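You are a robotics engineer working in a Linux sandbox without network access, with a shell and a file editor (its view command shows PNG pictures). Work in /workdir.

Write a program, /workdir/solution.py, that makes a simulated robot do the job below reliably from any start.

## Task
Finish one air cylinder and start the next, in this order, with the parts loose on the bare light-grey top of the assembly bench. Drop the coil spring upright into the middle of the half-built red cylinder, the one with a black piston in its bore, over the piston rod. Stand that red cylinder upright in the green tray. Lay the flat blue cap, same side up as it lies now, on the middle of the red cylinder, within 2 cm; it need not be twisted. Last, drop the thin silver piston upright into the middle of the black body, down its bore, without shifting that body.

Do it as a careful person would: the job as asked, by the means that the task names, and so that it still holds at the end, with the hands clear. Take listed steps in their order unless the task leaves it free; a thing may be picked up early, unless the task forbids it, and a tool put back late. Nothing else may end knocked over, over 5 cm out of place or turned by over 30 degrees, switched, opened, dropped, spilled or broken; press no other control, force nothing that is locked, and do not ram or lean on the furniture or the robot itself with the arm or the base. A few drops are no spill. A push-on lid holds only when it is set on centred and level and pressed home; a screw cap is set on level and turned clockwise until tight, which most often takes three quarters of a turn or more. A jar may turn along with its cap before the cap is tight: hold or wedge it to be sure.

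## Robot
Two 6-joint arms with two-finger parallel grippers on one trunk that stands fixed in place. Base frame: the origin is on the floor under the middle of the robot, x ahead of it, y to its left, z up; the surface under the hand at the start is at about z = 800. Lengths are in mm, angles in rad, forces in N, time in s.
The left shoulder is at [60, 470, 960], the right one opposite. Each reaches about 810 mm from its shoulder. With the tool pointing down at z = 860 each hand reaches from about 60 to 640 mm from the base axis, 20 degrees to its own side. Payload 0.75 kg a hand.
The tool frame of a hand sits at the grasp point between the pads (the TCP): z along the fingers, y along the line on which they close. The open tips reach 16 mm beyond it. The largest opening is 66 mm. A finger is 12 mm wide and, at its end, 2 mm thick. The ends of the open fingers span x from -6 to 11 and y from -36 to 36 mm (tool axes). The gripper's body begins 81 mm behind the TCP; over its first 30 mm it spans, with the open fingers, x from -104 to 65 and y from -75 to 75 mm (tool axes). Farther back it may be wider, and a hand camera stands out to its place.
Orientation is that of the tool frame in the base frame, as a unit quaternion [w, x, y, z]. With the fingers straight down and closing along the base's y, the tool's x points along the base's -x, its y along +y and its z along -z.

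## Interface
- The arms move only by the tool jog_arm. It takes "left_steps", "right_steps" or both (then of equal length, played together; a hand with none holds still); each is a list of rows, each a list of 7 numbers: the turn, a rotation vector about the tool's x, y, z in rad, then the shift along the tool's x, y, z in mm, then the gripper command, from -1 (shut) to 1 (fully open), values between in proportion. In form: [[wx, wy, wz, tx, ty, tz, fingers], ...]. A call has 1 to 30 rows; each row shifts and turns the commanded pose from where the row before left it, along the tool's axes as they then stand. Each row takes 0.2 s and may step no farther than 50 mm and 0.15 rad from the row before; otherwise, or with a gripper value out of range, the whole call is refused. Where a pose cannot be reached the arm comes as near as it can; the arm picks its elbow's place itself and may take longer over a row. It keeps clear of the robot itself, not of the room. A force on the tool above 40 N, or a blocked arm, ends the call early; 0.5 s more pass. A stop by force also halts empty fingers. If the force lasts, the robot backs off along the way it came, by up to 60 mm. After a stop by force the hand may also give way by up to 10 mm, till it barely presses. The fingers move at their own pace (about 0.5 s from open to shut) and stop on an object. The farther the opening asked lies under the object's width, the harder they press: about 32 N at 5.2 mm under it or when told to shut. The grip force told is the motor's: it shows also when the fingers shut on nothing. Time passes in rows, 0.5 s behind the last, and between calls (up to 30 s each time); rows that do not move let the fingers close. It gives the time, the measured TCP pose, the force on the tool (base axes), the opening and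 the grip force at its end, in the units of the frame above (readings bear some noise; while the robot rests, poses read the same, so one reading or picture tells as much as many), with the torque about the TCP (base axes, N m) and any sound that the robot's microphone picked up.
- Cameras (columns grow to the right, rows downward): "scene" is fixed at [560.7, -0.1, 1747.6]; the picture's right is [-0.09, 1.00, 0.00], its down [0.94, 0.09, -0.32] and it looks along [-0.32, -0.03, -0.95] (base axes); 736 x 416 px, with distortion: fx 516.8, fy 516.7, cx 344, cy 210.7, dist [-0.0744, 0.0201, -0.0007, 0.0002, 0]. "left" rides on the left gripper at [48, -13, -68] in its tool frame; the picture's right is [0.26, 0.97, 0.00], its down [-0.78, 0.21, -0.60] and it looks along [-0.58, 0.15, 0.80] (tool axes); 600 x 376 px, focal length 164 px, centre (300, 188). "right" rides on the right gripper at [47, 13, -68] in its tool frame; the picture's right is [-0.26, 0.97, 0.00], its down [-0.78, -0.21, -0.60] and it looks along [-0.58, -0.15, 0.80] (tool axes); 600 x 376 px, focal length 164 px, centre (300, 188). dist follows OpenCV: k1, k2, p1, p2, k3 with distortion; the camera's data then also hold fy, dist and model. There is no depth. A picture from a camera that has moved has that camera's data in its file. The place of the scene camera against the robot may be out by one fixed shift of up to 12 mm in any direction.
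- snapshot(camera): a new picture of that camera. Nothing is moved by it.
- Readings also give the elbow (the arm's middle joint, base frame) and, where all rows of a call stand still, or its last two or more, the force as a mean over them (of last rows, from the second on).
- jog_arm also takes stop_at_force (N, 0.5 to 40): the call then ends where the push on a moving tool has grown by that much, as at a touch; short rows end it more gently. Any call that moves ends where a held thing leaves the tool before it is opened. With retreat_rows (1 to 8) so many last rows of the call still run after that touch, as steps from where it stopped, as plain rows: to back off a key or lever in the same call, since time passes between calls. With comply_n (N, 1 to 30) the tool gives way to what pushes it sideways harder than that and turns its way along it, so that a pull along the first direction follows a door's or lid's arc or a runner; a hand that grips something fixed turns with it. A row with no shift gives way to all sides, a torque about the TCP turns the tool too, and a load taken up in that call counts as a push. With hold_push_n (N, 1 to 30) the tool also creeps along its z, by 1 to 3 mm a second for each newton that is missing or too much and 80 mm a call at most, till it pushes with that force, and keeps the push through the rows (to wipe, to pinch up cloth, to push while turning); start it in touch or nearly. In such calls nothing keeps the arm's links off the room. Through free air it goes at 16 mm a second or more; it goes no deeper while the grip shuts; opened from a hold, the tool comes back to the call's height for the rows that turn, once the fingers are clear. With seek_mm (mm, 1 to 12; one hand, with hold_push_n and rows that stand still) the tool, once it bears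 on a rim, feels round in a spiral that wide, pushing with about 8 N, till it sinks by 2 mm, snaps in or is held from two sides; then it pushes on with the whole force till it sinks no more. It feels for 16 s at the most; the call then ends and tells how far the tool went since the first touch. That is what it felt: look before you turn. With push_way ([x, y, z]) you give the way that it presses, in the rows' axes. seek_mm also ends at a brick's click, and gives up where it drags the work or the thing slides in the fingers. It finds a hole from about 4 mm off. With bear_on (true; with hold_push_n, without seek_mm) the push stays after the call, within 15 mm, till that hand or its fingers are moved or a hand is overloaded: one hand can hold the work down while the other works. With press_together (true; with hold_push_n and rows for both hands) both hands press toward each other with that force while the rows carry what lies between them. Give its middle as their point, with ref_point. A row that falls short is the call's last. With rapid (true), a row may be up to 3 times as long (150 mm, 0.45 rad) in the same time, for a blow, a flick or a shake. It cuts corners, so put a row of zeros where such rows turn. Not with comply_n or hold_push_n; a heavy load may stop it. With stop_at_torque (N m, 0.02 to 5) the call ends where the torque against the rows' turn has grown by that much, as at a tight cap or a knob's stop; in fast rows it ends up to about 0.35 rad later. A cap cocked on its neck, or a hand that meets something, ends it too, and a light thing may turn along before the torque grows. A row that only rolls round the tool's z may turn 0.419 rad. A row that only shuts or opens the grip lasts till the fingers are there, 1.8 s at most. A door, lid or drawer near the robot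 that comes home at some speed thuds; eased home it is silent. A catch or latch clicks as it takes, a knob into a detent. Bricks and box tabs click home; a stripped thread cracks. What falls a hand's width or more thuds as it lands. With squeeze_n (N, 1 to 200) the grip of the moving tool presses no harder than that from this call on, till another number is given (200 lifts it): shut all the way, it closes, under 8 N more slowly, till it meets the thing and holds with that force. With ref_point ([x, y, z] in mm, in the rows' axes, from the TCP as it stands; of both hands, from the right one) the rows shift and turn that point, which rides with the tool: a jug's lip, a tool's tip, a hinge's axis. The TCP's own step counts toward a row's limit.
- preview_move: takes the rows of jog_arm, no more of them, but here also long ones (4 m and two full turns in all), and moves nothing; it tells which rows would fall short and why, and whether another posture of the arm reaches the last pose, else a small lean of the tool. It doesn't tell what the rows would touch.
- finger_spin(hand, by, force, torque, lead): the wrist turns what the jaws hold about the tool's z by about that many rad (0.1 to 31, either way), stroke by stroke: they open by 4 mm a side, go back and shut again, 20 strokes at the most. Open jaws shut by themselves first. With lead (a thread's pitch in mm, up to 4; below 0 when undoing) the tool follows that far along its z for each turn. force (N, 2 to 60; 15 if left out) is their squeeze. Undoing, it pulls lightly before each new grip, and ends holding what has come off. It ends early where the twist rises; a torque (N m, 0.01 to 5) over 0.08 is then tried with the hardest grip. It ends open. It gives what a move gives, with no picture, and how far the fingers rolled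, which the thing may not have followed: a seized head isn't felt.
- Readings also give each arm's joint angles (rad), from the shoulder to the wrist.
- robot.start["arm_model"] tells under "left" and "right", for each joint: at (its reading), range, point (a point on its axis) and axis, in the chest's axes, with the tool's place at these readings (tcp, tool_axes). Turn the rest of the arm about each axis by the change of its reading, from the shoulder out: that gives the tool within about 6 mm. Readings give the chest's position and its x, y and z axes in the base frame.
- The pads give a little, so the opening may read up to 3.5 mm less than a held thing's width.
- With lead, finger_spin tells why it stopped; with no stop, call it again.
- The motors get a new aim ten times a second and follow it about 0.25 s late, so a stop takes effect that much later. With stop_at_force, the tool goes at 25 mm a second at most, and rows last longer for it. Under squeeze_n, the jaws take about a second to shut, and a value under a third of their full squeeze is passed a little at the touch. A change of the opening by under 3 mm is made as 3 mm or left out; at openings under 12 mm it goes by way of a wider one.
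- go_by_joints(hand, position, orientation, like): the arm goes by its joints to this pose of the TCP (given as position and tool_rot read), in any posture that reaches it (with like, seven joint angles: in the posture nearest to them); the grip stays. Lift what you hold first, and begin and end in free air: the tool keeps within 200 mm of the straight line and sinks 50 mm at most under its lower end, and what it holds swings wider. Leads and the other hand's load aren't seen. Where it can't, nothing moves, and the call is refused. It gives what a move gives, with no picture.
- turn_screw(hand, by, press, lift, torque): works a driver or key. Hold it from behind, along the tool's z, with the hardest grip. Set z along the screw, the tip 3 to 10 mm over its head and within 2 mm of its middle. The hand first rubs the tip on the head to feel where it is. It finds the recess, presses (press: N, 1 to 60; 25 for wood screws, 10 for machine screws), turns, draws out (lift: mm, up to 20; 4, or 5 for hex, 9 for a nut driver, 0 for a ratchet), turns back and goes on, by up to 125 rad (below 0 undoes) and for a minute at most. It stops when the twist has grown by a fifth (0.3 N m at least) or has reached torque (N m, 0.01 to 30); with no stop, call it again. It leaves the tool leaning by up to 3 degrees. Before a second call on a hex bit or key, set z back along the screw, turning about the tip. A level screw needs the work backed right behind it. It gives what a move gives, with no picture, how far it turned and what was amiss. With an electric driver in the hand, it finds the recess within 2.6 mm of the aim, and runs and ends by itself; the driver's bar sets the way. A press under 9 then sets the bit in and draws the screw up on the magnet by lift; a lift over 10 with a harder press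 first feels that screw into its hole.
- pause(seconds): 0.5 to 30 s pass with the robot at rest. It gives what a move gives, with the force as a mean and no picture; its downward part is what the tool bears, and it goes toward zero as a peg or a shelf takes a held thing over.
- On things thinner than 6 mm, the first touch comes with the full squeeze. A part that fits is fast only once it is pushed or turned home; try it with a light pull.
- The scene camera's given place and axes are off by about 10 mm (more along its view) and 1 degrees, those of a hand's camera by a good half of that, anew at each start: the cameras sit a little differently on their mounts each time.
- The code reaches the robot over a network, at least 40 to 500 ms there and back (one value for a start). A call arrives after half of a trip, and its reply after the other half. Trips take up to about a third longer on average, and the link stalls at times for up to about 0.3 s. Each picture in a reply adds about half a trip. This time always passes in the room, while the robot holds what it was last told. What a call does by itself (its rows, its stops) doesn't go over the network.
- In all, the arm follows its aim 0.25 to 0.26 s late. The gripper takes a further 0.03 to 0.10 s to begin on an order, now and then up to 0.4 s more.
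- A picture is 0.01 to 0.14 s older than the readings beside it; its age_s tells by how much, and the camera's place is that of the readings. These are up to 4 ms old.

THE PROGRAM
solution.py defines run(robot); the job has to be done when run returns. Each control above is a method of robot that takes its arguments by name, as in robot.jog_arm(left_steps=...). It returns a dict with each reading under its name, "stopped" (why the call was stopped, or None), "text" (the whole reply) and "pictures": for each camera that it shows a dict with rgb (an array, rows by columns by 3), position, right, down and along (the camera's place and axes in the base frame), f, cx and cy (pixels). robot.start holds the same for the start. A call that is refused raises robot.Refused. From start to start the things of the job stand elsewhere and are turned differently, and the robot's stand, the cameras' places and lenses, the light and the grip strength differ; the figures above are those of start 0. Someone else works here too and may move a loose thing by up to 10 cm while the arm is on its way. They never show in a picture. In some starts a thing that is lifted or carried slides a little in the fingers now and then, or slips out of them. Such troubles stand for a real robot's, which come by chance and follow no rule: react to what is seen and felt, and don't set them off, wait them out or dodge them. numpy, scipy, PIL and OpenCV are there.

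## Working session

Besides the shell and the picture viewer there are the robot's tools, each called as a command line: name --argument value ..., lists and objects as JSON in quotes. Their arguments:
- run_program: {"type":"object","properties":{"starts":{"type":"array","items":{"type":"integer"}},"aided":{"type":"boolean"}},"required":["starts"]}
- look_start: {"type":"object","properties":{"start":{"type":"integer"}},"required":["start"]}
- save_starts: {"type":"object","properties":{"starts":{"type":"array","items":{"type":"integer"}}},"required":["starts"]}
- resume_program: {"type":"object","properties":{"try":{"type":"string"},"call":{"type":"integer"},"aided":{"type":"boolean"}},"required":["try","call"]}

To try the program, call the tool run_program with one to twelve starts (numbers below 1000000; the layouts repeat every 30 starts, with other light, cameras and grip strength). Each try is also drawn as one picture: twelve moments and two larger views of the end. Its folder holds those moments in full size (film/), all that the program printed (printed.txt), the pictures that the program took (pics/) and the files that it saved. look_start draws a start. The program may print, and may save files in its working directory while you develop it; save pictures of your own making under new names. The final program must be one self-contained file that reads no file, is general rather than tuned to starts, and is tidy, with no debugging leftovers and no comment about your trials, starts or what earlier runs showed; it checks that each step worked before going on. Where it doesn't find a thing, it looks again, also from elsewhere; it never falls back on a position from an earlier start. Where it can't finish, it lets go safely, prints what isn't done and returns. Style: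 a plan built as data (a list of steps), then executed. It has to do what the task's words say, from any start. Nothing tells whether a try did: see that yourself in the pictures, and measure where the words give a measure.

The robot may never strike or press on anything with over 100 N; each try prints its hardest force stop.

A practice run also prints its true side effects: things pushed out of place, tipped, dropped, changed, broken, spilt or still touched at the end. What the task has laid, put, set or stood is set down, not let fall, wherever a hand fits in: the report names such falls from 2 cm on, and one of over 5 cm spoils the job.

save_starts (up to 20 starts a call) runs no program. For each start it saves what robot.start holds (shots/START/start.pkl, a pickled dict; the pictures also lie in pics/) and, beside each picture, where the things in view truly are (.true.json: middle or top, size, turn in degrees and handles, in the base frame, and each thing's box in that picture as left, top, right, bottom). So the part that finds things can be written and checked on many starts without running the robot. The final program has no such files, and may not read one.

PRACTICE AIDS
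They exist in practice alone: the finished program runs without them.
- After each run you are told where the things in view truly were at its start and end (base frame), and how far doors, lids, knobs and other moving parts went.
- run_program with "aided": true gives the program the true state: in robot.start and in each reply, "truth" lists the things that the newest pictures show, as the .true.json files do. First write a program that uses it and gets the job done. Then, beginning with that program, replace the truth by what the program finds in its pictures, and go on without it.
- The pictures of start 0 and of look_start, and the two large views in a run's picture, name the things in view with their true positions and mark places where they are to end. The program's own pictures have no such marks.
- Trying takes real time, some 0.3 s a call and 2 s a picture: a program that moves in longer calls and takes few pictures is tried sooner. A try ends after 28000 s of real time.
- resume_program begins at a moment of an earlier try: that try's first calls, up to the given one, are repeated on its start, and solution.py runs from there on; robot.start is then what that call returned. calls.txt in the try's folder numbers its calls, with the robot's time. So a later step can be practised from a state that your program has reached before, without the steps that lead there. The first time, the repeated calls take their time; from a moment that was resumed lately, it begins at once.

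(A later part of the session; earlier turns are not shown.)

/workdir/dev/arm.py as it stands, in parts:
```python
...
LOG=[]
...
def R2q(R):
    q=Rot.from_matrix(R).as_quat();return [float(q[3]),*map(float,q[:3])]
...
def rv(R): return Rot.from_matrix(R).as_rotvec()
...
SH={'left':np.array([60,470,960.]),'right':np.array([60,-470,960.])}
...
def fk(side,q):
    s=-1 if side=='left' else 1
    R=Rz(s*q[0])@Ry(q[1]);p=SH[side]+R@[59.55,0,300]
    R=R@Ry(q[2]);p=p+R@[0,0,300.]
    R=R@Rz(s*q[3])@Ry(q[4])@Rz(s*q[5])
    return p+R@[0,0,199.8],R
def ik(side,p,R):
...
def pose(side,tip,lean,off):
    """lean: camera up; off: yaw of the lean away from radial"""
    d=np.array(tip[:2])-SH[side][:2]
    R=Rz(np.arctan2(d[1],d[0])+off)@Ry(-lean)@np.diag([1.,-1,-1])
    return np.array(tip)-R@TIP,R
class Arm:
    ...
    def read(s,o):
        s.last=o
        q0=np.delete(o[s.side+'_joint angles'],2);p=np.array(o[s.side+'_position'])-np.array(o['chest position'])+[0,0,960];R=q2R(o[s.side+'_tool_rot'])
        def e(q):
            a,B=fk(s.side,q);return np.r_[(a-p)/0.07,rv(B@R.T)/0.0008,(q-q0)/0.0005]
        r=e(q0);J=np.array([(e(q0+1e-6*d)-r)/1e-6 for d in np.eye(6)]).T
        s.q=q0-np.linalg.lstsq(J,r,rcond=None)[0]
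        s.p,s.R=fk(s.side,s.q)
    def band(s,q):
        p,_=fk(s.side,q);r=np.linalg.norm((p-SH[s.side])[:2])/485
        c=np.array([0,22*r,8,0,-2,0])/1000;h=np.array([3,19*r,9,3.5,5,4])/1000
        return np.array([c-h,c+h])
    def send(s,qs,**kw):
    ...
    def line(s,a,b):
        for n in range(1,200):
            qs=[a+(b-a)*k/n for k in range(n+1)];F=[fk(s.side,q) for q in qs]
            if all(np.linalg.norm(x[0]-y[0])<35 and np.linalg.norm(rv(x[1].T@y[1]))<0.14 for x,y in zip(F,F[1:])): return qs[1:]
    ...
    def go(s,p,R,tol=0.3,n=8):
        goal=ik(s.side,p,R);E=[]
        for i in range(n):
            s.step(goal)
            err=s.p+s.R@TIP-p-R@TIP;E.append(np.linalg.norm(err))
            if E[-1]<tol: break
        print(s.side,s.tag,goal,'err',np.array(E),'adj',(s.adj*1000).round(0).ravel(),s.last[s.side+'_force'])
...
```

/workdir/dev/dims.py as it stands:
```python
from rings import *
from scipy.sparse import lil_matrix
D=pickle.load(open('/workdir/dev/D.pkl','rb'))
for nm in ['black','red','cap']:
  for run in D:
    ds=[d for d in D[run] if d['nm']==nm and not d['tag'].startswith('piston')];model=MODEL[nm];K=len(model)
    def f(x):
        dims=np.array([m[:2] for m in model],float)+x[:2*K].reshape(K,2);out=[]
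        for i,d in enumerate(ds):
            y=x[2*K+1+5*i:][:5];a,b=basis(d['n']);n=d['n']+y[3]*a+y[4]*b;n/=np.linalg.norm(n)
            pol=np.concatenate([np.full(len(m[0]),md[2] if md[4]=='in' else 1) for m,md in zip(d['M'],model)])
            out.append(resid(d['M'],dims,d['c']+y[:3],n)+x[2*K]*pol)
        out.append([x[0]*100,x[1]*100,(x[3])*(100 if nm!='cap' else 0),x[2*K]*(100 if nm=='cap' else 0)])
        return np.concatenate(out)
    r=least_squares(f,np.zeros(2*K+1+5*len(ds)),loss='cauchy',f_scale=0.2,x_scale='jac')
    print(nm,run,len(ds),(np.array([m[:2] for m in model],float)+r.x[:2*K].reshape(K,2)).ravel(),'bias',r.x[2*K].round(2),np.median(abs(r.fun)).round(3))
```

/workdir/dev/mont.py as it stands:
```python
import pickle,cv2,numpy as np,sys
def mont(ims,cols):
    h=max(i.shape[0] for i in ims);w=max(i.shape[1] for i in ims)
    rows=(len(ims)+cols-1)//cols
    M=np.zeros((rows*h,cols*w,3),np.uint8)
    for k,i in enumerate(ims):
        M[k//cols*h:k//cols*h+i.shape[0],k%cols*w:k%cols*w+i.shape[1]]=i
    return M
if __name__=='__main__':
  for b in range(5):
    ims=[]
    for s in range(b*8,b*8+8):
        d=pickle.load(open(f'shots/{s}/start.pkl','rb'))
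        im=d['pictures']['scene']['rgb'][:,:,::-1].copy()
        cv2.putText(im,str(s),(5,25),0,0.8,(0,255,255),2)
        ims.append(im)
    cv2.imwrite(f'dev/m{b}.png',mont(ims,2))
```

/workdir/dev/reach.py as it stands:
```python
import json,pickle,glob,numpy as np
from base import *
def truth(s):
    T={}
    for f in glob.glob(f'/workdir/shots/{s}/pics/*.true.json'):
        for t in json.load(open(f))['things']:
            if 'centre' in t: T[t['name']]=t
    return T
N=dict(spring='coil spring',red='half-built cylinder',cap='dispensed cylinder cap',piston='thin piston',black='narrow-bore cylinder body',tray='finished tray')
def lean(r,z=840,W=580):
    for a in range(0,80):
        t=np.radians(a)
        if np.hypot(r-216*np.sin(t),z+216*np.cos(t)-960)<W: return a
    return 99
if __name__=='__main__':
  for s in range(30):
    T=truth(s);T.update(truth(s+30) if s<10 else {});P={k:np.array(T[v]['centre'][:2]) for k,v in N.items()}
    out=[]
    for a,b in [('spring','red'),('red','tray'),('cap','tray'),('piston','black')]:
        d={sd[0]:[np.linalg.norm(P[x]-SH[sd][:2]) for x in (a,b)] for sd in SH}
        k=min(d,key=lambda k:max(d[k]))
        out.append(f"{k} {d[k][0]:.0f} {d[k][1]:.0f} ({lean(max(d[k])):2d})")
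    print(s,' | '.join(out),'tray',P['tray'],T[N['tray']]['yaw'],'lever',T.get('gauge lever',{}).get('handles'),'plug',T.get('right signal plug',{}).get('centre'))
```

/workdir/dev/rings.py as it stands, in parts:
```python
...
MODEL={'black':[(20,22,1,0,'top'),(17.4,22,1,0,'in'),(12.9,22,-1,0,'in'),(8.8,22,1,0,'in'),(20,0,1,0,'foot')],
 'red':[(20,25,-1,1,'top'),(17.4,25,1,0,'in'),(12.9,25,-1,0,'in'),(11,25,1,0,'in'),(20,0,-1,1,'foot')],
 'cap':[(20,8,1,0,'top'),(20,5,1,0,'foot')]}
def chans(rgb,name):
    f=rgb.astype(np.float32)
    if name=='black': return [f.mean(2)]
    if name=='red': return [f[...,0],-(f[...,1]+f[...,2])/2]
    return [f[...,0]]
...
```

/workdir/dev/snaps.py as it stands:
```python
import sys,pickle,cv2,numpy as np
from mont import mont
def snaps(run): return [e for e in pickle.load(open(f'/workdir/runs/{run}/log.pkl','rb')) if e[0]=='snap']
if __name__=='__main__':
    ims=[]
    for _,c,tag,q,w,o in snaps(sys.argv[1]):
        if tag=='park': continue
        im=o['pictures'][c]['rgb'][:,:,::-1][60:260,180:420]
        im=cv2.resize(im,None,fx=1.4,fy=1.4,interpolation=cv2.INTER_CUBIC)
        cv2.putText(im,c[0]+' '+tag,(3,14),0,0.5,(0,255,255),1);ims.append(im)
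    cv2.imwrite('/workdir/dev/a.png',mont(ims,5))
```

```bash
cd /workdir && sed -i 's/f=rgb.astype(np.float32)$/f=255*(rgb.astype(np.float32)\/255)**2.2/; s/(12.9,/(12,/g; s/(8.8,22/(9,22/; s/(11,25/(10.8,25/; s/(b>1.5)/(b>0.15)/' dev/rings.py && python3 dev/rings.py > /dev/null && python3 dev/dims.py
cat > dev/cal.py <<'E'
from rings import *
from arm import SH,Rz,Ry
D=pickle.load(open('/workdir/dev/D.pkl','rb'))
def camR(side):
    s=1 if side=='left' else -1
    return np.array([[0.2563*s,0.9666,0],[-0.7758,0.2057*s,-0.5966],[-0.5767,0.1529*s,0.8026]]).T
def load(side,q):
    return np.array([np.linalg.norm((fk(side,q)[0]-SH[side])[:2])/500-1,np.sin(q[1]+q[2])-1,np.sin(q[1]+q[2]+q[4])-0.4])
for run in D:
  for side in ['left','right']:
    ds=[d for d in D[run] if d['side']==side and not d['tag'].startswith('piston') and d['res']<0.2]
    if len(ds)<5: continue
    names=sorted({d['nm'] for d in ds})
    def f(x,show=False):
        out=[]
        for d in ds:
            q=d['q']+x[:6];q[[1,2,4]]+=x[12:15]*load(side,d['q'])
            p,R=fk(side,q);pc=p+R@(np.array([48,-12 if side=='left' else 12,-68])+x[6:9]);Rc=R@camR(side)@Rot.from_rotvec(x[9:12]).as_matrix()
            h=MODEL[d['nm']][0][1];X=d['X']+[*x[16+2*names.index(d['nm']):][:2],h]
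            c=(d['c']+h*d['n'])*[1,1,1+x[15]];e=Rc.T@(X-pc)-c;u=c/np.linalg.norm(c);al=e@u
            w=100/np.linalg.norm(c)
            out+=[(e-al*u)/0.2*w,[al/0.6*w*w]]
            if d['nm']!='cap': out.append((Rc[2]-d['n'])/(0.01 if len(d['M'][4][0])>35 else 0.05))
            if show: print('  ',d['tag'],d['nm'],(e-al*u).round(1),al.round(1),np.degrees(Rc[2]-d['n']).round(1))
        out+=[x[:6]/0.03,x[6:9]/4,x[9:12]/0.007,x[12:15]/0.02,[x[15]/0.01],x[16:]/0.3]
        return np.concatenate(out)
    r=least_squares(f,np.zeros(16+2*len(names)),x_scale='jac',loss='soft_l1');x=r.x
    print(run,side,'q',np.degrees(x[:6]),'cam',x[6:9],np.degrees(x[9:12]),'sag',np.degrees(x[12:15]),'f',x[15].round(3),x[16:]);f(x,True)
E
python3 dev/cal.py | sed 's/  */ /g'
```

```text
black 005_start0 5 [20.   22.   17.45 22.   11.9  21.88  9.11 22.19 19.36 -2.21] bias -0.16 0.109
black 005_start8 8 [20.   22.   17.46 22.   11.95 21.73  9.1  21.75 19.89 -0.09] bias -0.17 0.097
black 005_start21 9 [20.   22.   17.56 22.   12.1  21.7   9.07 21.73 19.96 -0.24] bias -0.05 0.102
red 005_start0 6 [20.   25.   17.35 25.   11.67 24.69 10.8  24.61 20.09  0.79] bias -0.79 0.083
red 005_start8 6 [20.   25.   17.39 25.   11.63 24.82 10.89 24.92 19.9  -0.34] bias -0.66 0.106
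red 005_start21 13 [20.   25.   17.29 25.27 11.63 24.82 10.93 24.93 19.94  1.15] bias -0.61 0.091
cap 005_start0 5 [20.    8.   19.94  4.71] bias -0.0 0.076
cap 005_start8 10 [20.    8.   19.88  0.95] bias 0.0 0.108
cap 005_start21 5 [20.    8.   19.98  7.18] bias 0.0 0.085
005_start0 left q [-0.19 0.31 -0.09 0.28 -0.33 -3.2 ] cam [-1.43 -2.9 1.19] [0.02 0.04 0.17] sag [-0.26 0.2 -0.02] f 0.005 [ 0.1 -0.13 -0.06 0.21 0.04 -0.02]
 black0 black [ 0.1 -0.1 -0.1] -1.0 [-0. -0.2 -0.1]
 black1 black [-0.5 -0.1 -0. ] -0.7 [0.7 0.9 0.3]
 black2 black [0.2 0.2 0. ] -0.3 [1. 0.2 0.1]
 black2 red [ 0. 0.1 -0. ] -3.0 [ 0.1 -0.1 -0. ]
 black3 black [0. 0.1 0. ] -0.3 [-0.1 1.2 0.3]
 black4 black [-0.1 -0.1 -0. ] -0.0 [ 1.8 -1.1 -0.2]
 cap0 cap [-0. 0.1 0.1] 0.7 [-0.4 -0. -0. ]
 cap1 cap [0.2 0.1 0. ] 1.3 [-0.7 -0.3 -0.1]
 cap2 cap [-0. -0.1 -0. ] 1.2 [-0.6 -0.2 -0.1]
 cap3 cap [ 0. -0.2 -0. ] 1.3 [-0.1 -0.2 -0.1]
005_start8 left q [ 0.14 0.84 -0.38 -1.66 2.07 -2.03] cam [4.18 0.25 3.15] [-0.06 -0.15 -0.03] sag [-0.73 0.26 -0.03] f 0.001 [-0.01 0.01]
 black0 black [0.1 0.1 0.1] -0.4 [0.5 0.8 0.2]
 black1 black [-0.1 0. 0. ] -0.2 [0. 0.7 0.2]
 black2 black [ 0.1 -0.1 -0. ] -0.1 [ 0.2 -0.2 -0.1]
 black3 black [0. 0. 0.] -0.1 [-0.2 0. -0. ]
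 black4 black [-0. -0. -0.] 0.1 [ 1.4 -0.4 -0.1]
 spring1 black [ 0. -0. 0.] -0.3 [0.2 0.1 0. ]
005_start8 right q [-0.2 1.24 -1.76 0.24 0. -2.33] cam [-13.16 -4.31 -3.04] [-0.22 -0.18 -0.23] sag [-0.93 -0.09 -0.06] f -0.001 [-0.12 -0.01 0.24 -0.02 0.01 0.04]
 red0 red [ 0.1 -0.1 -0.1] -1.1 [0. 0.7 0.2]
 red0 cap [ 0.8 -1.2 0.6] 1.9 [-0.1 0.3 0.1]
 red1 black [ 0.1 -0.2 -0. ] -0.8 [-0. 0.2 0. ]
 red1 cap [ 0.1 0.4 -0.2] 11.3 [0.5 9.4 1.5]
 red2 black [-0. -0.1 -0. ] -1.0 [0.1 0.2 0.1]
 red2 cap [-0. 0.8 -0.6] 14.3 [0.3 8.5 1.4]
 red3 red [-0. 0. 0.] 0.5 [0.7 4. 0.8]
 cap0 cap [-0.5 0. 0. ] 0.7 [ 0.7 0.2 -0. ]
 cap1 cap [-0.4 -0.1 0. ] 0.8 [ 0.3 -0.2 -0.1]
 cap2 cap [-0.2 -0. 0. ] 0.3 [ 0.3 -0.1 -0.1]
 cap3 cap [ 0.1 -0. -0. ] 0.1 [ 0.3 -0.1 -0.1]
 cap4 cap [0.2 0. 0. ] -0.6 [ 0.6 0.1 -0. ]
005_start21 left q [-0.79 -0.3 0.13 1.75 1.23 -2.16] cam [ 2.97 -3.66 -6.32] [-0.53 0.13 0.24] sag [ 0.3 0.42 -0.2 ] f -0.003 [-0.07 0.06 0.05 -0.06]
 black0 black [0.2 0.2 0. ] 1.3 [0.5 0.1 0.1]
 black0 red [ 0. 0.1 -0. ] -2.6 [0. 0.2 0. ]
 black1 black [ 0. -0.2 -0. ] 0.6 [ 0.5 -0.3 0. ]
 black2 black [-0. -0.1 -0. ] 0.3 [ 0.8 -0.6 0. ]
 black2 red [ 0.1 0.1 -0.1] -2.7 [0.6 0.1 0.1]
 black3 black [-0. 0.1 0. ] 0.5 [ 1. -0.4 0.1]
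 black3 red [-0. 0.3 0. ] -2.0 [0.4 0.1 0.1]
 black4 black [-0. -0. -0.] 0.9 [0.5 0. 0.1]
 black4 red [ 0.1 -0.1 -0.1] -2.1 [ 0.6 -0.1 0.1]
 spring1 black [-0.1 0. 0. ] 1.1 [ 0.3 -0.3 -0.1]
 spring1 red [-0.1 -0.1 0.1] -1.5 [ 0.6 -0. 0. ]
 spring2 red [ 0.1 -0.1 -0.2] -1.5 [ 0.7 -0.3 -0. ]
005_start21 right q [-1.24 -0.33 -0.69 3.54 2.4 0.23] cam [ 2.92 2.52 -1.41] [-0.17 -0.05 -0.04] sag [ 0.17 -0.36 0.1 ] f -0.006 [ 0.04 0.02 -0.08 0.01 0.01 -0.02]
 red0 red [0.1 0. 0. ] -0.7 [0.1 0.4 0.1]
 red1 black [-0. -0.3 -0.2] -0.1 [ 0.2 0.1 -0. ]
 red2 black [-0.1 0.1 -0. ] -0.1 [ 0. -0.2 -0.1]
 red3 black [0.2 0.1 0.3] -0.5 [-0.2 -0.3 -0.1]
 cap0 cap [0.1 0.2 0.1] 1.2 [-1.7 2.2 0.8]
 cap1 red [-0.2 0. -0.1] -1.4 [-0.1 -0.4 -0.1]
 cap1 cap [-0.1 -0.3 -0.1] -0.1 [-1.8 2.5 0.9]
 cap2 cap [-0.1 0.1 0. ] 0.0 [-1.7 2.3 0.9]
 cap3 cap [-0. -0.1 -0. ] -0.4 [-1.9 2.3 0.9]
 cap4 cap [0.2 0. 0.1] -0.2 [-1.4 2.3 0.8]
```

```bash
cd /workdir && cat > dev/plot.py <<'E'
import cv2,numpy as np
from mont import mont
def scatter(series,title='',W=520,H=340,xl=None,yl=None,line=False):
    im=np.full((H,W,3),255,np.uint8);al=np.concatenate([np.array(s).reshape(-1,2) for s in series])
    xl=xl or (al[:,0].min(),al[:,0].max()+1e-9);yl=yl or (al[:,1].min(),al[:,1].max()+1e-9)
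    X=lambda x:int(40+(x-xl[0])/(xl[1]-xl[0])*(W-50));Y=lambda y:int(H-20-(y-yl[0])/(yl[1]-yl[0])*(H-40))
    for lim,ax in [(xl,0),(yl,1)]:
        st=10**np.floor(np.log10((lim[1]-lim[0])/4));st*=[k for k in (1,2,5,10) if (lim[1]-lim[0])/(st*k)<12][0]
        for v in np.arange(np.ceil(lim[0]/st),lim[1]/st+1e-6)*st:
            if ax==0: cv2.line(im,(X(v),20),(X(v),H-20),(220,)*3);cv2.putText(im,'%g'%round(v,6),(X(v)-8,H-5),0,0.35,(0,0,0))
            else: cv2.line(im,(40,Y(v)),(W,Y(v)),(220,)*3);cv2.putText(im,'%g'%round(v,6),(2,Y(v)+3),0,0.35,(0,0,0))
    cols=[(200,0,0),(0,0,220),(0,150,0),(0,140,220),(160,0,160),(120,120,0),(0,0,0),(128,128,128)]
    for k,s in enumerate(series):
        s=np.array(s).reshape(-1,2)
        for i,(x,y) in enumerate(s):
            cv2.circle(im,(X(x),Y(y)),2,cols[k%8],-1)
            if line and i: cv2.line(im,(X(s[i-1][0]),Y(s[i-1][1])),(X(x),Y(y)),cols[k%8])
    cv2.putText(im,title,(45,14),0,0.5,(0,0,0));return im
def save(ims,cols=3): cv2.imwrite('/workdir/dev/a.png',mont(ims,cols))
E
cat > dev/d1.py <<'E'
from arm import *
from plot import *
a=Arm.__new__(Arm);ims=[]
for j in range(6):
    ser=[]
    for run in ['005_start0','005_start8','005_start21']:
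      for sd in SH:
        s=[]
        for e in pickle.load(open(f'/workdir/runs/{run}/log.pkl','rb')):
            if e[0]!='jog' or e[1]!=sd: continue
            _,side,tag,q0,qs,q1,o=e;a.side=side
            mid=a.band(q0).mean(0)
            if np.abs(q1-q0).max()<0.02: s.append([1000*(qs[-2]+mid-q0)[j],1000*(q1-q0)[j]])
        ser.append(s)
    ims.append(scatter(ser,f'j{j} push vs moved'))
save(ims)
E
python3 dev/d1.py
```

```text
(no output)
```

View /workdir/dev/a.png

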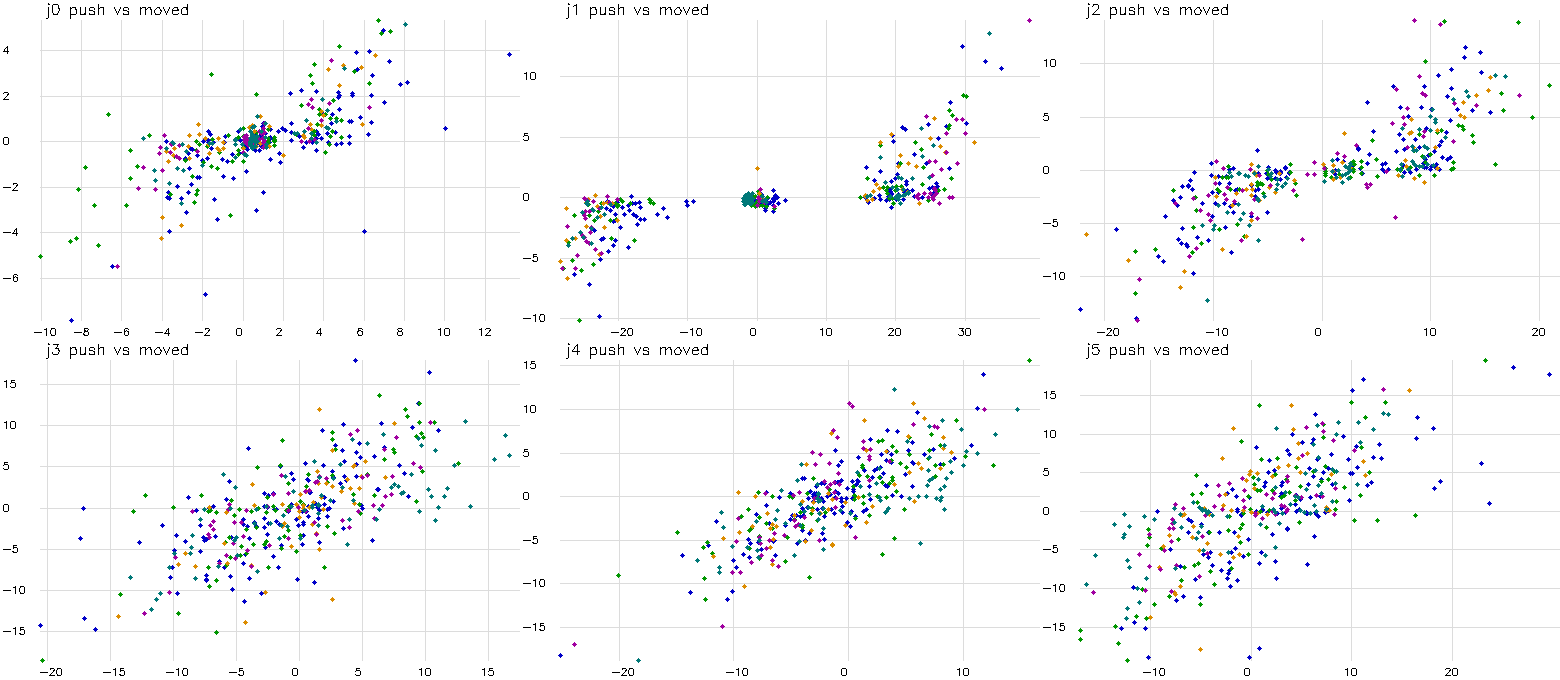

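```bash
cd /workdir && cp dev/arm.py solution.py; cat >> solution.py <<'E'
def run(robot):
    a=Arm(robot,'left')
    a.go(*pose('left',[500,130,900],0.42,0.2),n=1)
    a.tag='rest'
    for i in range(2): a.send([a.qc]*30)
    for j,st in [(0,0.6),(3,1),(4,1),(2,1.5),(1,2.5)]:
        q0=a.qc.copy();a.tag=f'j{j}'
        for k in list(range(1,16))+list(range(14,-16,-1))+list(range(-14,1,2)):
            a.send([q0+np.eye(6)[j]*k*st/1000])
    q0=a.qc.copy()
    for j,amp in [(1,15),(2,6),(4,3),(4,8),(0,3)]:
        a.tag=f'p{j}_{amp}'
        for k in [1]*6+[-1]*6:
            q=q0+np.eye(6)[j]*k*amp/1000
            a.send([q,q,q0])
    pickle.dump(LOG,open('log.pkl','wb'))
E
cat > dev/d2.py <<'E'
from arm import *
from plot import *
import sys
L=[e for e in pickle.load(open(sys.argv[1],'rb')) if e[0]=='jog']
ims=[]
for tag in dict.fromkeys(e[2] for e in L):
    E=[e for e in L if e[2]==tag]
    if len(E)<5: continue
    Q=np.array([E[0][3]]+[e[5] for e in E]);Q=(Q-Q[0])*1000;C=np.array([e[4][-1] for e in E]);C=(C-C[0])*1000;j=int(tag[1])
    ims.append(scatter([list(enumerate(Q[:,k])) for k in range(6)]+[list(enumerate(C[:,j],1))],tag+' (blue0 red1 green2 orange3 purple4 teal5)',line=True))
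save(ims)
E
```

```text
(no output)
```

run_program --starts '[8]' --aided true

```text
start 8: the program ran to its end; ended at 341 s after 329 calls; force stops 0; side effects: none; picture: runs/006_start8/film.png
truly, at the start (base frame, mm): coil spring middle [475.0, 8.0, 807.0], turned 133.0 degrees; half-built cylinder middle [475.0, -58.0, 812.0], turned -90.0 degrees; finished tray top [470.0, -234.0, 803.0], turned 42.0 degrees; dispensed cylinder cap middle [305.0, -87.0, 804.0], turned 57.0 degrees; thin piston middle [269.0, 115.0, 810.0], turned 154.0 degrees; narrow-bore cylinder body middle [435.0, 122.0, 811.0], turned 63.0 degrees; wide piston middle [475.0, -58.0, 813.0], turned -105.0 degrees; finished tray middle [470.0, -234.0, 807.0], turned 42.0 degrees; left signal plug middle [707.0, 117.0, 851.0], turned -90.0 degrees; wide-bore cylinder body middle [698.0, 315.0, 981.0], turned -78.0 degrees; left signal cable middle [740.0, 151.0, 858.0]
truly, at the end (base frame, mm): coil spring middle [475.0, 8.0, 807.0], turned 133.0 degrees; half-built cylinder middle [475.0, -58.0, 812.0], turned -90.0 degrees; finished tray top [470.0, -234.0, 803.0], turned 42.0 degrees; dispensed cylinder cap middle [305.0, -87.0, 804.0], turned 57.0 degrees; thin piston middle [269.0, 115.0, 810.0], turned 154.0 degrees; narrow-bore cylinder body middle [435.0, 122.0, 811.0], turned 63.0 degrees; wide piston middle [475.0, -58.0, 813.0], turned -105.0 degrees; left signal plug middle [707.0, 117.0, 851.0], turned -90.0 degrees; left signal cable middle [740.0, 151.0, 858.0]; wide-bore cylinder body middle [698.0, 315.0, 981.0], turned -78.0 degrees; workpiece pallet middle [755.0, 348.0, 954.0], turned -90.0 degrees; finished tray middle [470.0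, -234.0, 807.0], turned 42.0 degrees; right plug front thumb screw middle [684.0, -238.0, 860.0], turned to 0.0 degrees (shut 0.0, open 270.0); right signal cable middle [741.0, -211.0, 862.0]; right signal plug middle [707.0, -238.0, 851.0], turned -90.0 degrees
truly, parts that move: right plug front thumb screw turns from 0 (shut) to 270 (open) degrees: 0 at the start, 0 to 0 on the way, 0 at the end
left  [ 0.7   0.46  1.47 -0.13  0.81 -2.83] err [1.49] adj [ 0.  0.  1.  0.  0.  0. -0.  0.  0. -0.  1. -1.] [6.6, -6.6, -0.1]
```

```bash
cd /workdir && python3 dev/d2.py runs/006_start8/log.pkl
```

```text
(no output)
```

View /workdir/dev/a.png

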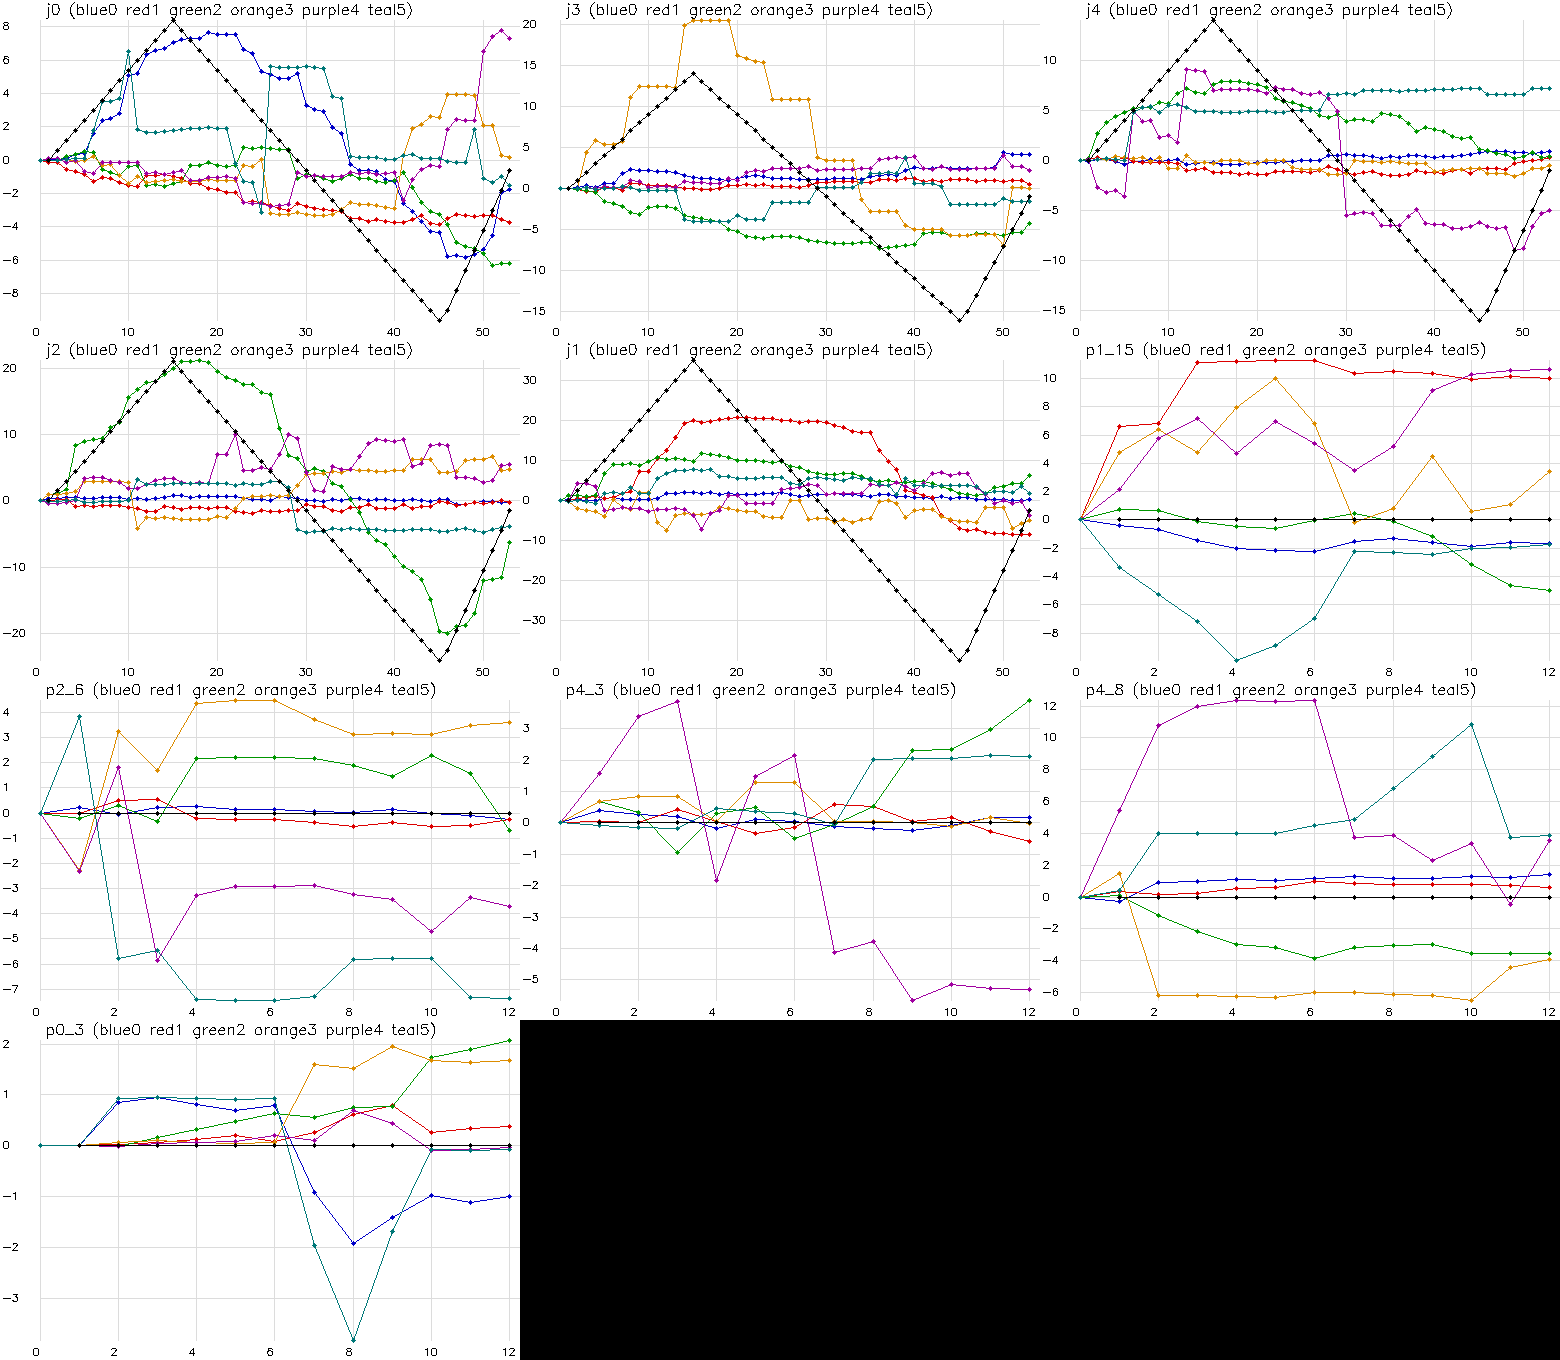

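```bash
cd /workdir && cat > dev/d3.py <<'E'
from arm import *
from plot import *
L=[e for e in pickle.load(open('/workdir/runs/004_start0/log.pkl','rb')) if e[0]=='jog']
a=Arm.__new__(Arm);a.side='left'
def jac(side,q):
    p,R=fk(side,q);return np.array([np.r_[(fk(side,q+1e-6*d)[0]-p)/1000,rv(fk(side,q+1e-6*d)[1]@R.T)]/1e-6 for d in np.eye(6)]).T
E=[];T=[];E2=[]
for _,side,p,R,tag,o in L:
    a.read(o);E.append(a.q-ik(side,p,R));E2.append(a.q-ik(side,p.round(),R));T.append(jac(side,a.q).T@np.r_[o['left_force'],o['left_moment']])
E=np.array(E)*1000;E2=np.array(E2)*1000;T=np.array(T)
ims=[scatter([list(enumerate(E[:,j])),list(enumerate(E2[:,j]))],f'err j{j}',line=True) for j in [0,2,4]]
ims+=[scatter([np.c_[E[:,j],T[:,j]]],f'tau vs err j{j}') for j in range(6)]
ims+=[scatter([list(enumerate(E[:,j]))],f'err j{j}',line=True) for j in [1,3,5]]
save(ims)
E
python3 dev/d3.py
```

```text
(no output)
```

View /workdir/dev/a.png

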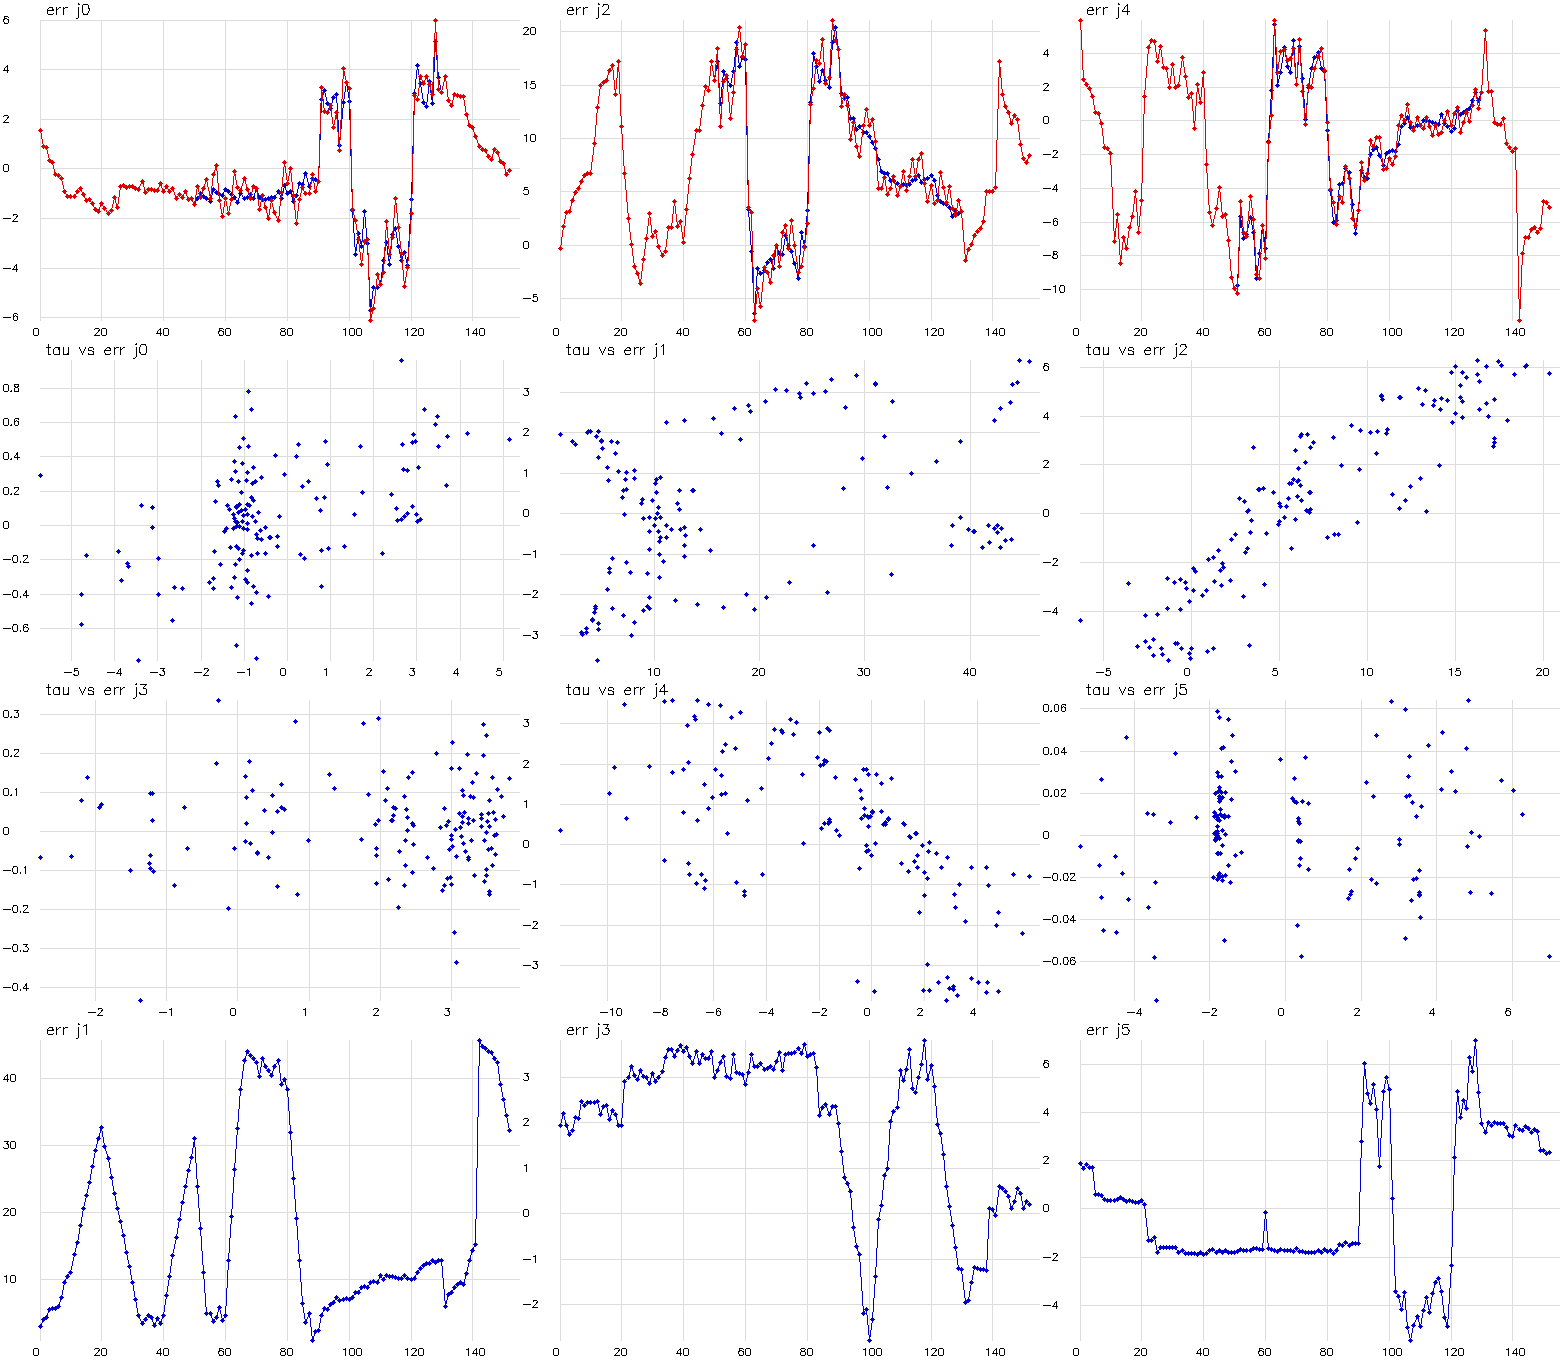

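```bash
cd /workdir && cat > dev/d4.py <<'E'
from arm import *
from plot import *
import sys
L=[e for e in pickle.load(open(sys.argv[1],'rb')) if e[0]=='jog']
ims=[]
for tag in ['j0','j3','j4']:
    E=[e for e in L if e[2]==tag]
    p0,R0=fk('left',E[0][3]);pc,Rc=fk('left',E[0][4][-1])
    M=np.array([np.r_[fk('left',e[5])[0]-p0,1000*rv(fk('left',e[5])[1]@R0.T)] for e in E])
    C=np.array([np.r_[fk('left',e[4][-1])[0]-pc,1000*rv(fk('left',e[4][-1])[1]@Rc.T)] for e in E])
    ims.append(scatter([list(enumerate(X[:,k])) for X in (M,C) for k in range(3)],tag+' pos',line=True))
    ims.append(scatter([list(enumerate(X[:,k+3])) for X in (M,C) for k in range(3)],tag+' rot',line=True))
    F=np.array([e[6]['left_force'] for e in E])
    ims.append(scatter([list(enumerate(F[:,k])) for k in range(3)],tag+' force',line=True))
save(ims)
E
python3 dev/d4.py runs/006_start8/log.pkl
```

```text
(no output)
```

View /workdir/dev/a.png

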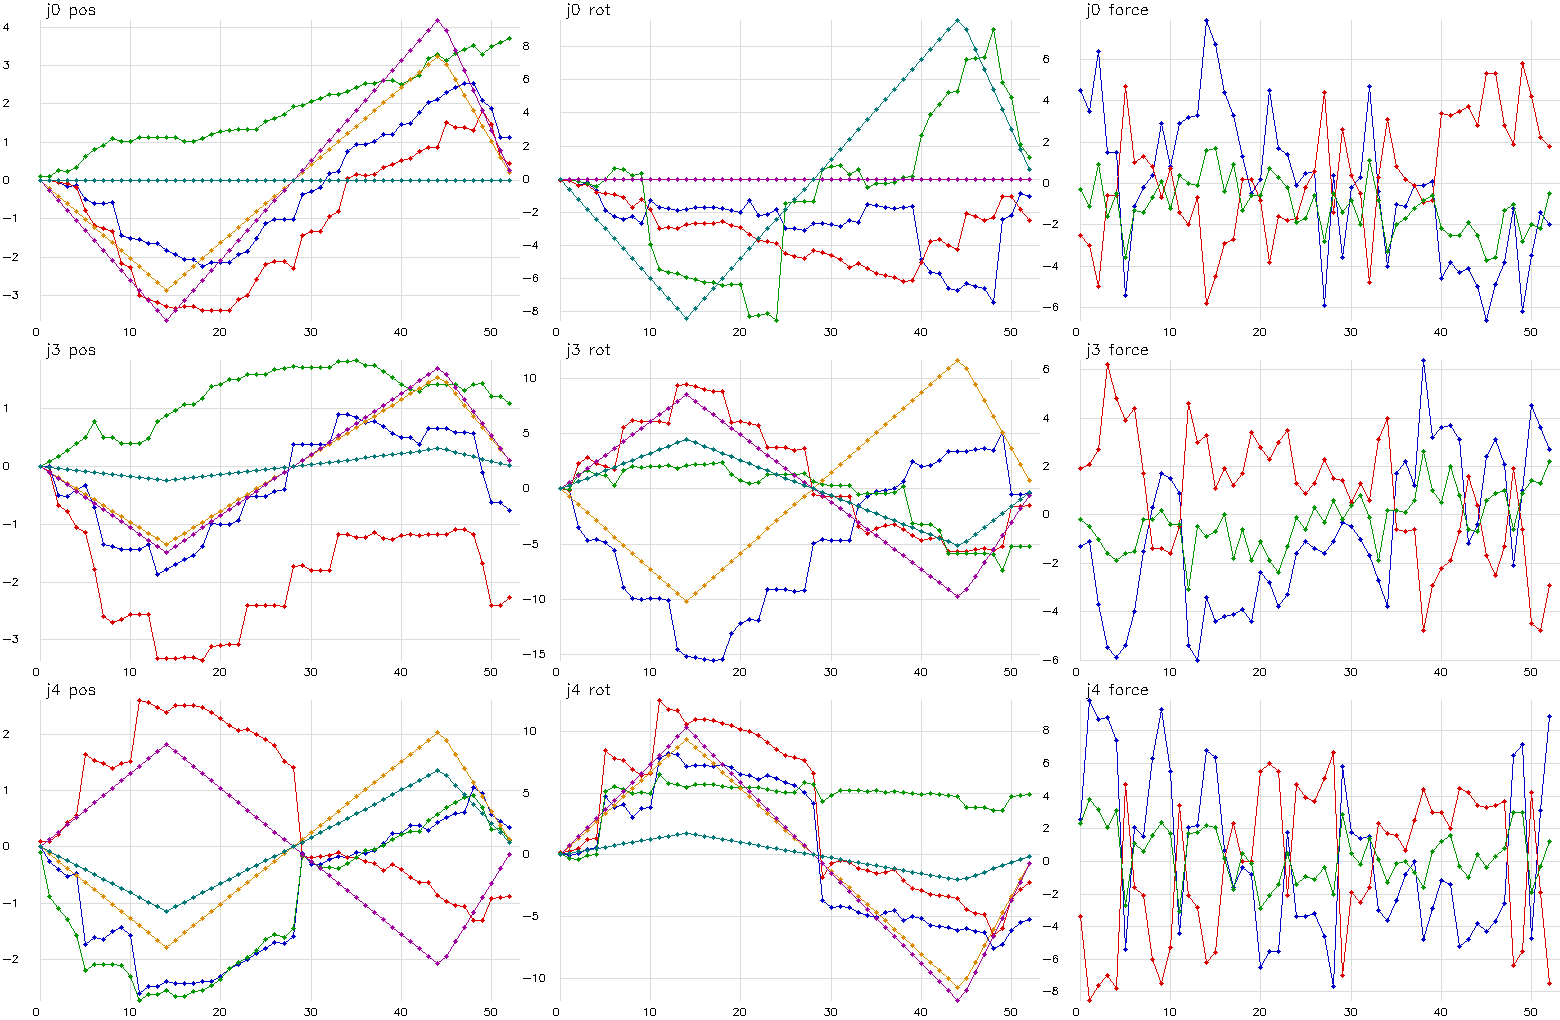

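```bash
cd /workdir && cp dev/arm.py solution.py; cat >> solution.py <<'E'
def gj(s,q):
    p,R=fk(s.side,q)
    o=s.r.go_by_joints(hand=s.side,position=[float(x) for x in p],orientation=R2q(R),like=[float(x) for x in np.insert(q,2,0)])
    q0=s.q;s.qc=np.array(q);s.read(o)
    LOG.append(('jog',s.side,s.tag,q0,np.array([q]),s.q,{k:v for k,v in o.items() if k!='truth'}))
def run(robot):
    a=Arm(robot,'left')
    a.go(*pose('left',[500,130,900],0.42,0.2),n=1)
    a.tag='rest';gj(a,a.qc)
    for i in range(2): a.send([a.qc]*30)
    for j,st in [(0,0.6),(3,1),(4,1),(2,1.5),(1,2.5)]:
        q0=a.qc.copy();a.tag=f'j{j}'
        for k in list(range(1,16))+list(range(14,-16,-1))+list(range(-14,1,2)):
            gj(a,q0+np.eye(6)[j]*k*st/1000)
        print(a.last['clock'])
    p,R=fk('left',a.qc)
    rad=np.array([440,-340,0.]);rad/=np.linalg.norm(rad);tan=np.cross([0,0,1],rad)
    for nm,u in [('t0',tan),('t2',rad)]:
        a.tag=nm
        for k in list(range(1,21))+list(range(19,-21,-1))+list(range(-18,1,2)):
            a.send([ik('left',p+0.25*k*u,R)])
    pickle.dump(LOG,open('log.pkl','wb'))
E
```

```text
(no output)
```

run_program --starts '[8]' --aided true

```text
start 8: the program ran to its end; ended at 389 s after 410 calls; force stops 0; side effects: none; picture: runs/007_start8/film.png
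truly, at the start (base frame, mm): coil spring middle [475.0, 8.0, 807.0], turned 133.0 degrees; half-built cylinder middle [475.0, -58.0, 812.0], turned -90.0 degrees; finished tray top [470.0, -234.0, 803.0], turned 42.0 degrees; dispensed cylinder cap middle [305.0, -87.0, 804.0], turned 57.0 degrees; thin piston middle [269.0, 115.0, 810.0], turned 154.0 degrees; narrow-bore cylinder body middle [435.0, 122.0, 811.0], turned 63.0 degrees; wide piston middle [475.0, -58.0, 813.0], turned -105.0 degrees; finished tray middle [470.0, -234.0, 807.0], turned 42.0 degrees; left signal plug middle [707.0, 117.0, 851.0], turned -90.0 degrees; wide-bore cylinder body middle [698.0, 315.0, 981.0], turned -78.0 degrees; left signal cable middle [740.0, 151.0, 858.0]
truly, at the end (base frame, mm): coil spring middle [475.0, 8.0, 807.0], turned 133.0 degrees; half-built cylinder middle [475.0, -58.0, 812.0], turned -90.0 degrees; finished tray top [470.0, -234.0, 803.0], turned 42.0 degrees; dispensed cylinder cap middle [305.0, -87.0, 804.0], turned 57.0 degrees; thin piston middle [269.0, 115.0, 810.0], turned 154.0 degrees; narrow-bore cylinder body middle [435.0, 122.0, 811.0], turned 63.0 degrees; wide piston middle [475.0, -58.0, 813.0], turned -105.0 degrees; left signal plug middle [707.0, 117.0, 851.0], turned -90.0 degrees; left signal cable middle [740.0, 151.0, 858.0]; wide-bore cylinder body middle [698.0, 315.0, 981.0], turned -78.0 degrees; workpiece pallet middle [755.0, 348.0, 954.0], turned -90.0 degrees; finished tray middle [470.0, -234.0, 807.0], turned 42.0 degrees; right plug front thumb screw middle [684.0, -238.0, 860.0], turned to 0.0 degrees (shut 0.0, open 270.0); right signal cable middle [741.0, -211.0, 862.0]; right signal plug middle [707.0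, -238.0, 851.0], turned -90.0 degrees
truly, parts that move: right plug front thumb screw turns from 0 (shut) to 270 (open) degrees: 0 at the start, 0 to 0 on the way, 0 at the end
left  [ 0.7   0.46  1.47 -0.13  0.81 -2.83] err [2.75] adj [ 0.  1.  2.  0.  0.  0. -0.  0.  0.  1.  1. -4.] [0.1, -0.7, -2.9]
70.5
118.6
166.6
214.4
262.4
```

```bash
cd /workdir && python3 dev/d2.py runs/007_start8/log.pkl
```

```text
(no output)
```

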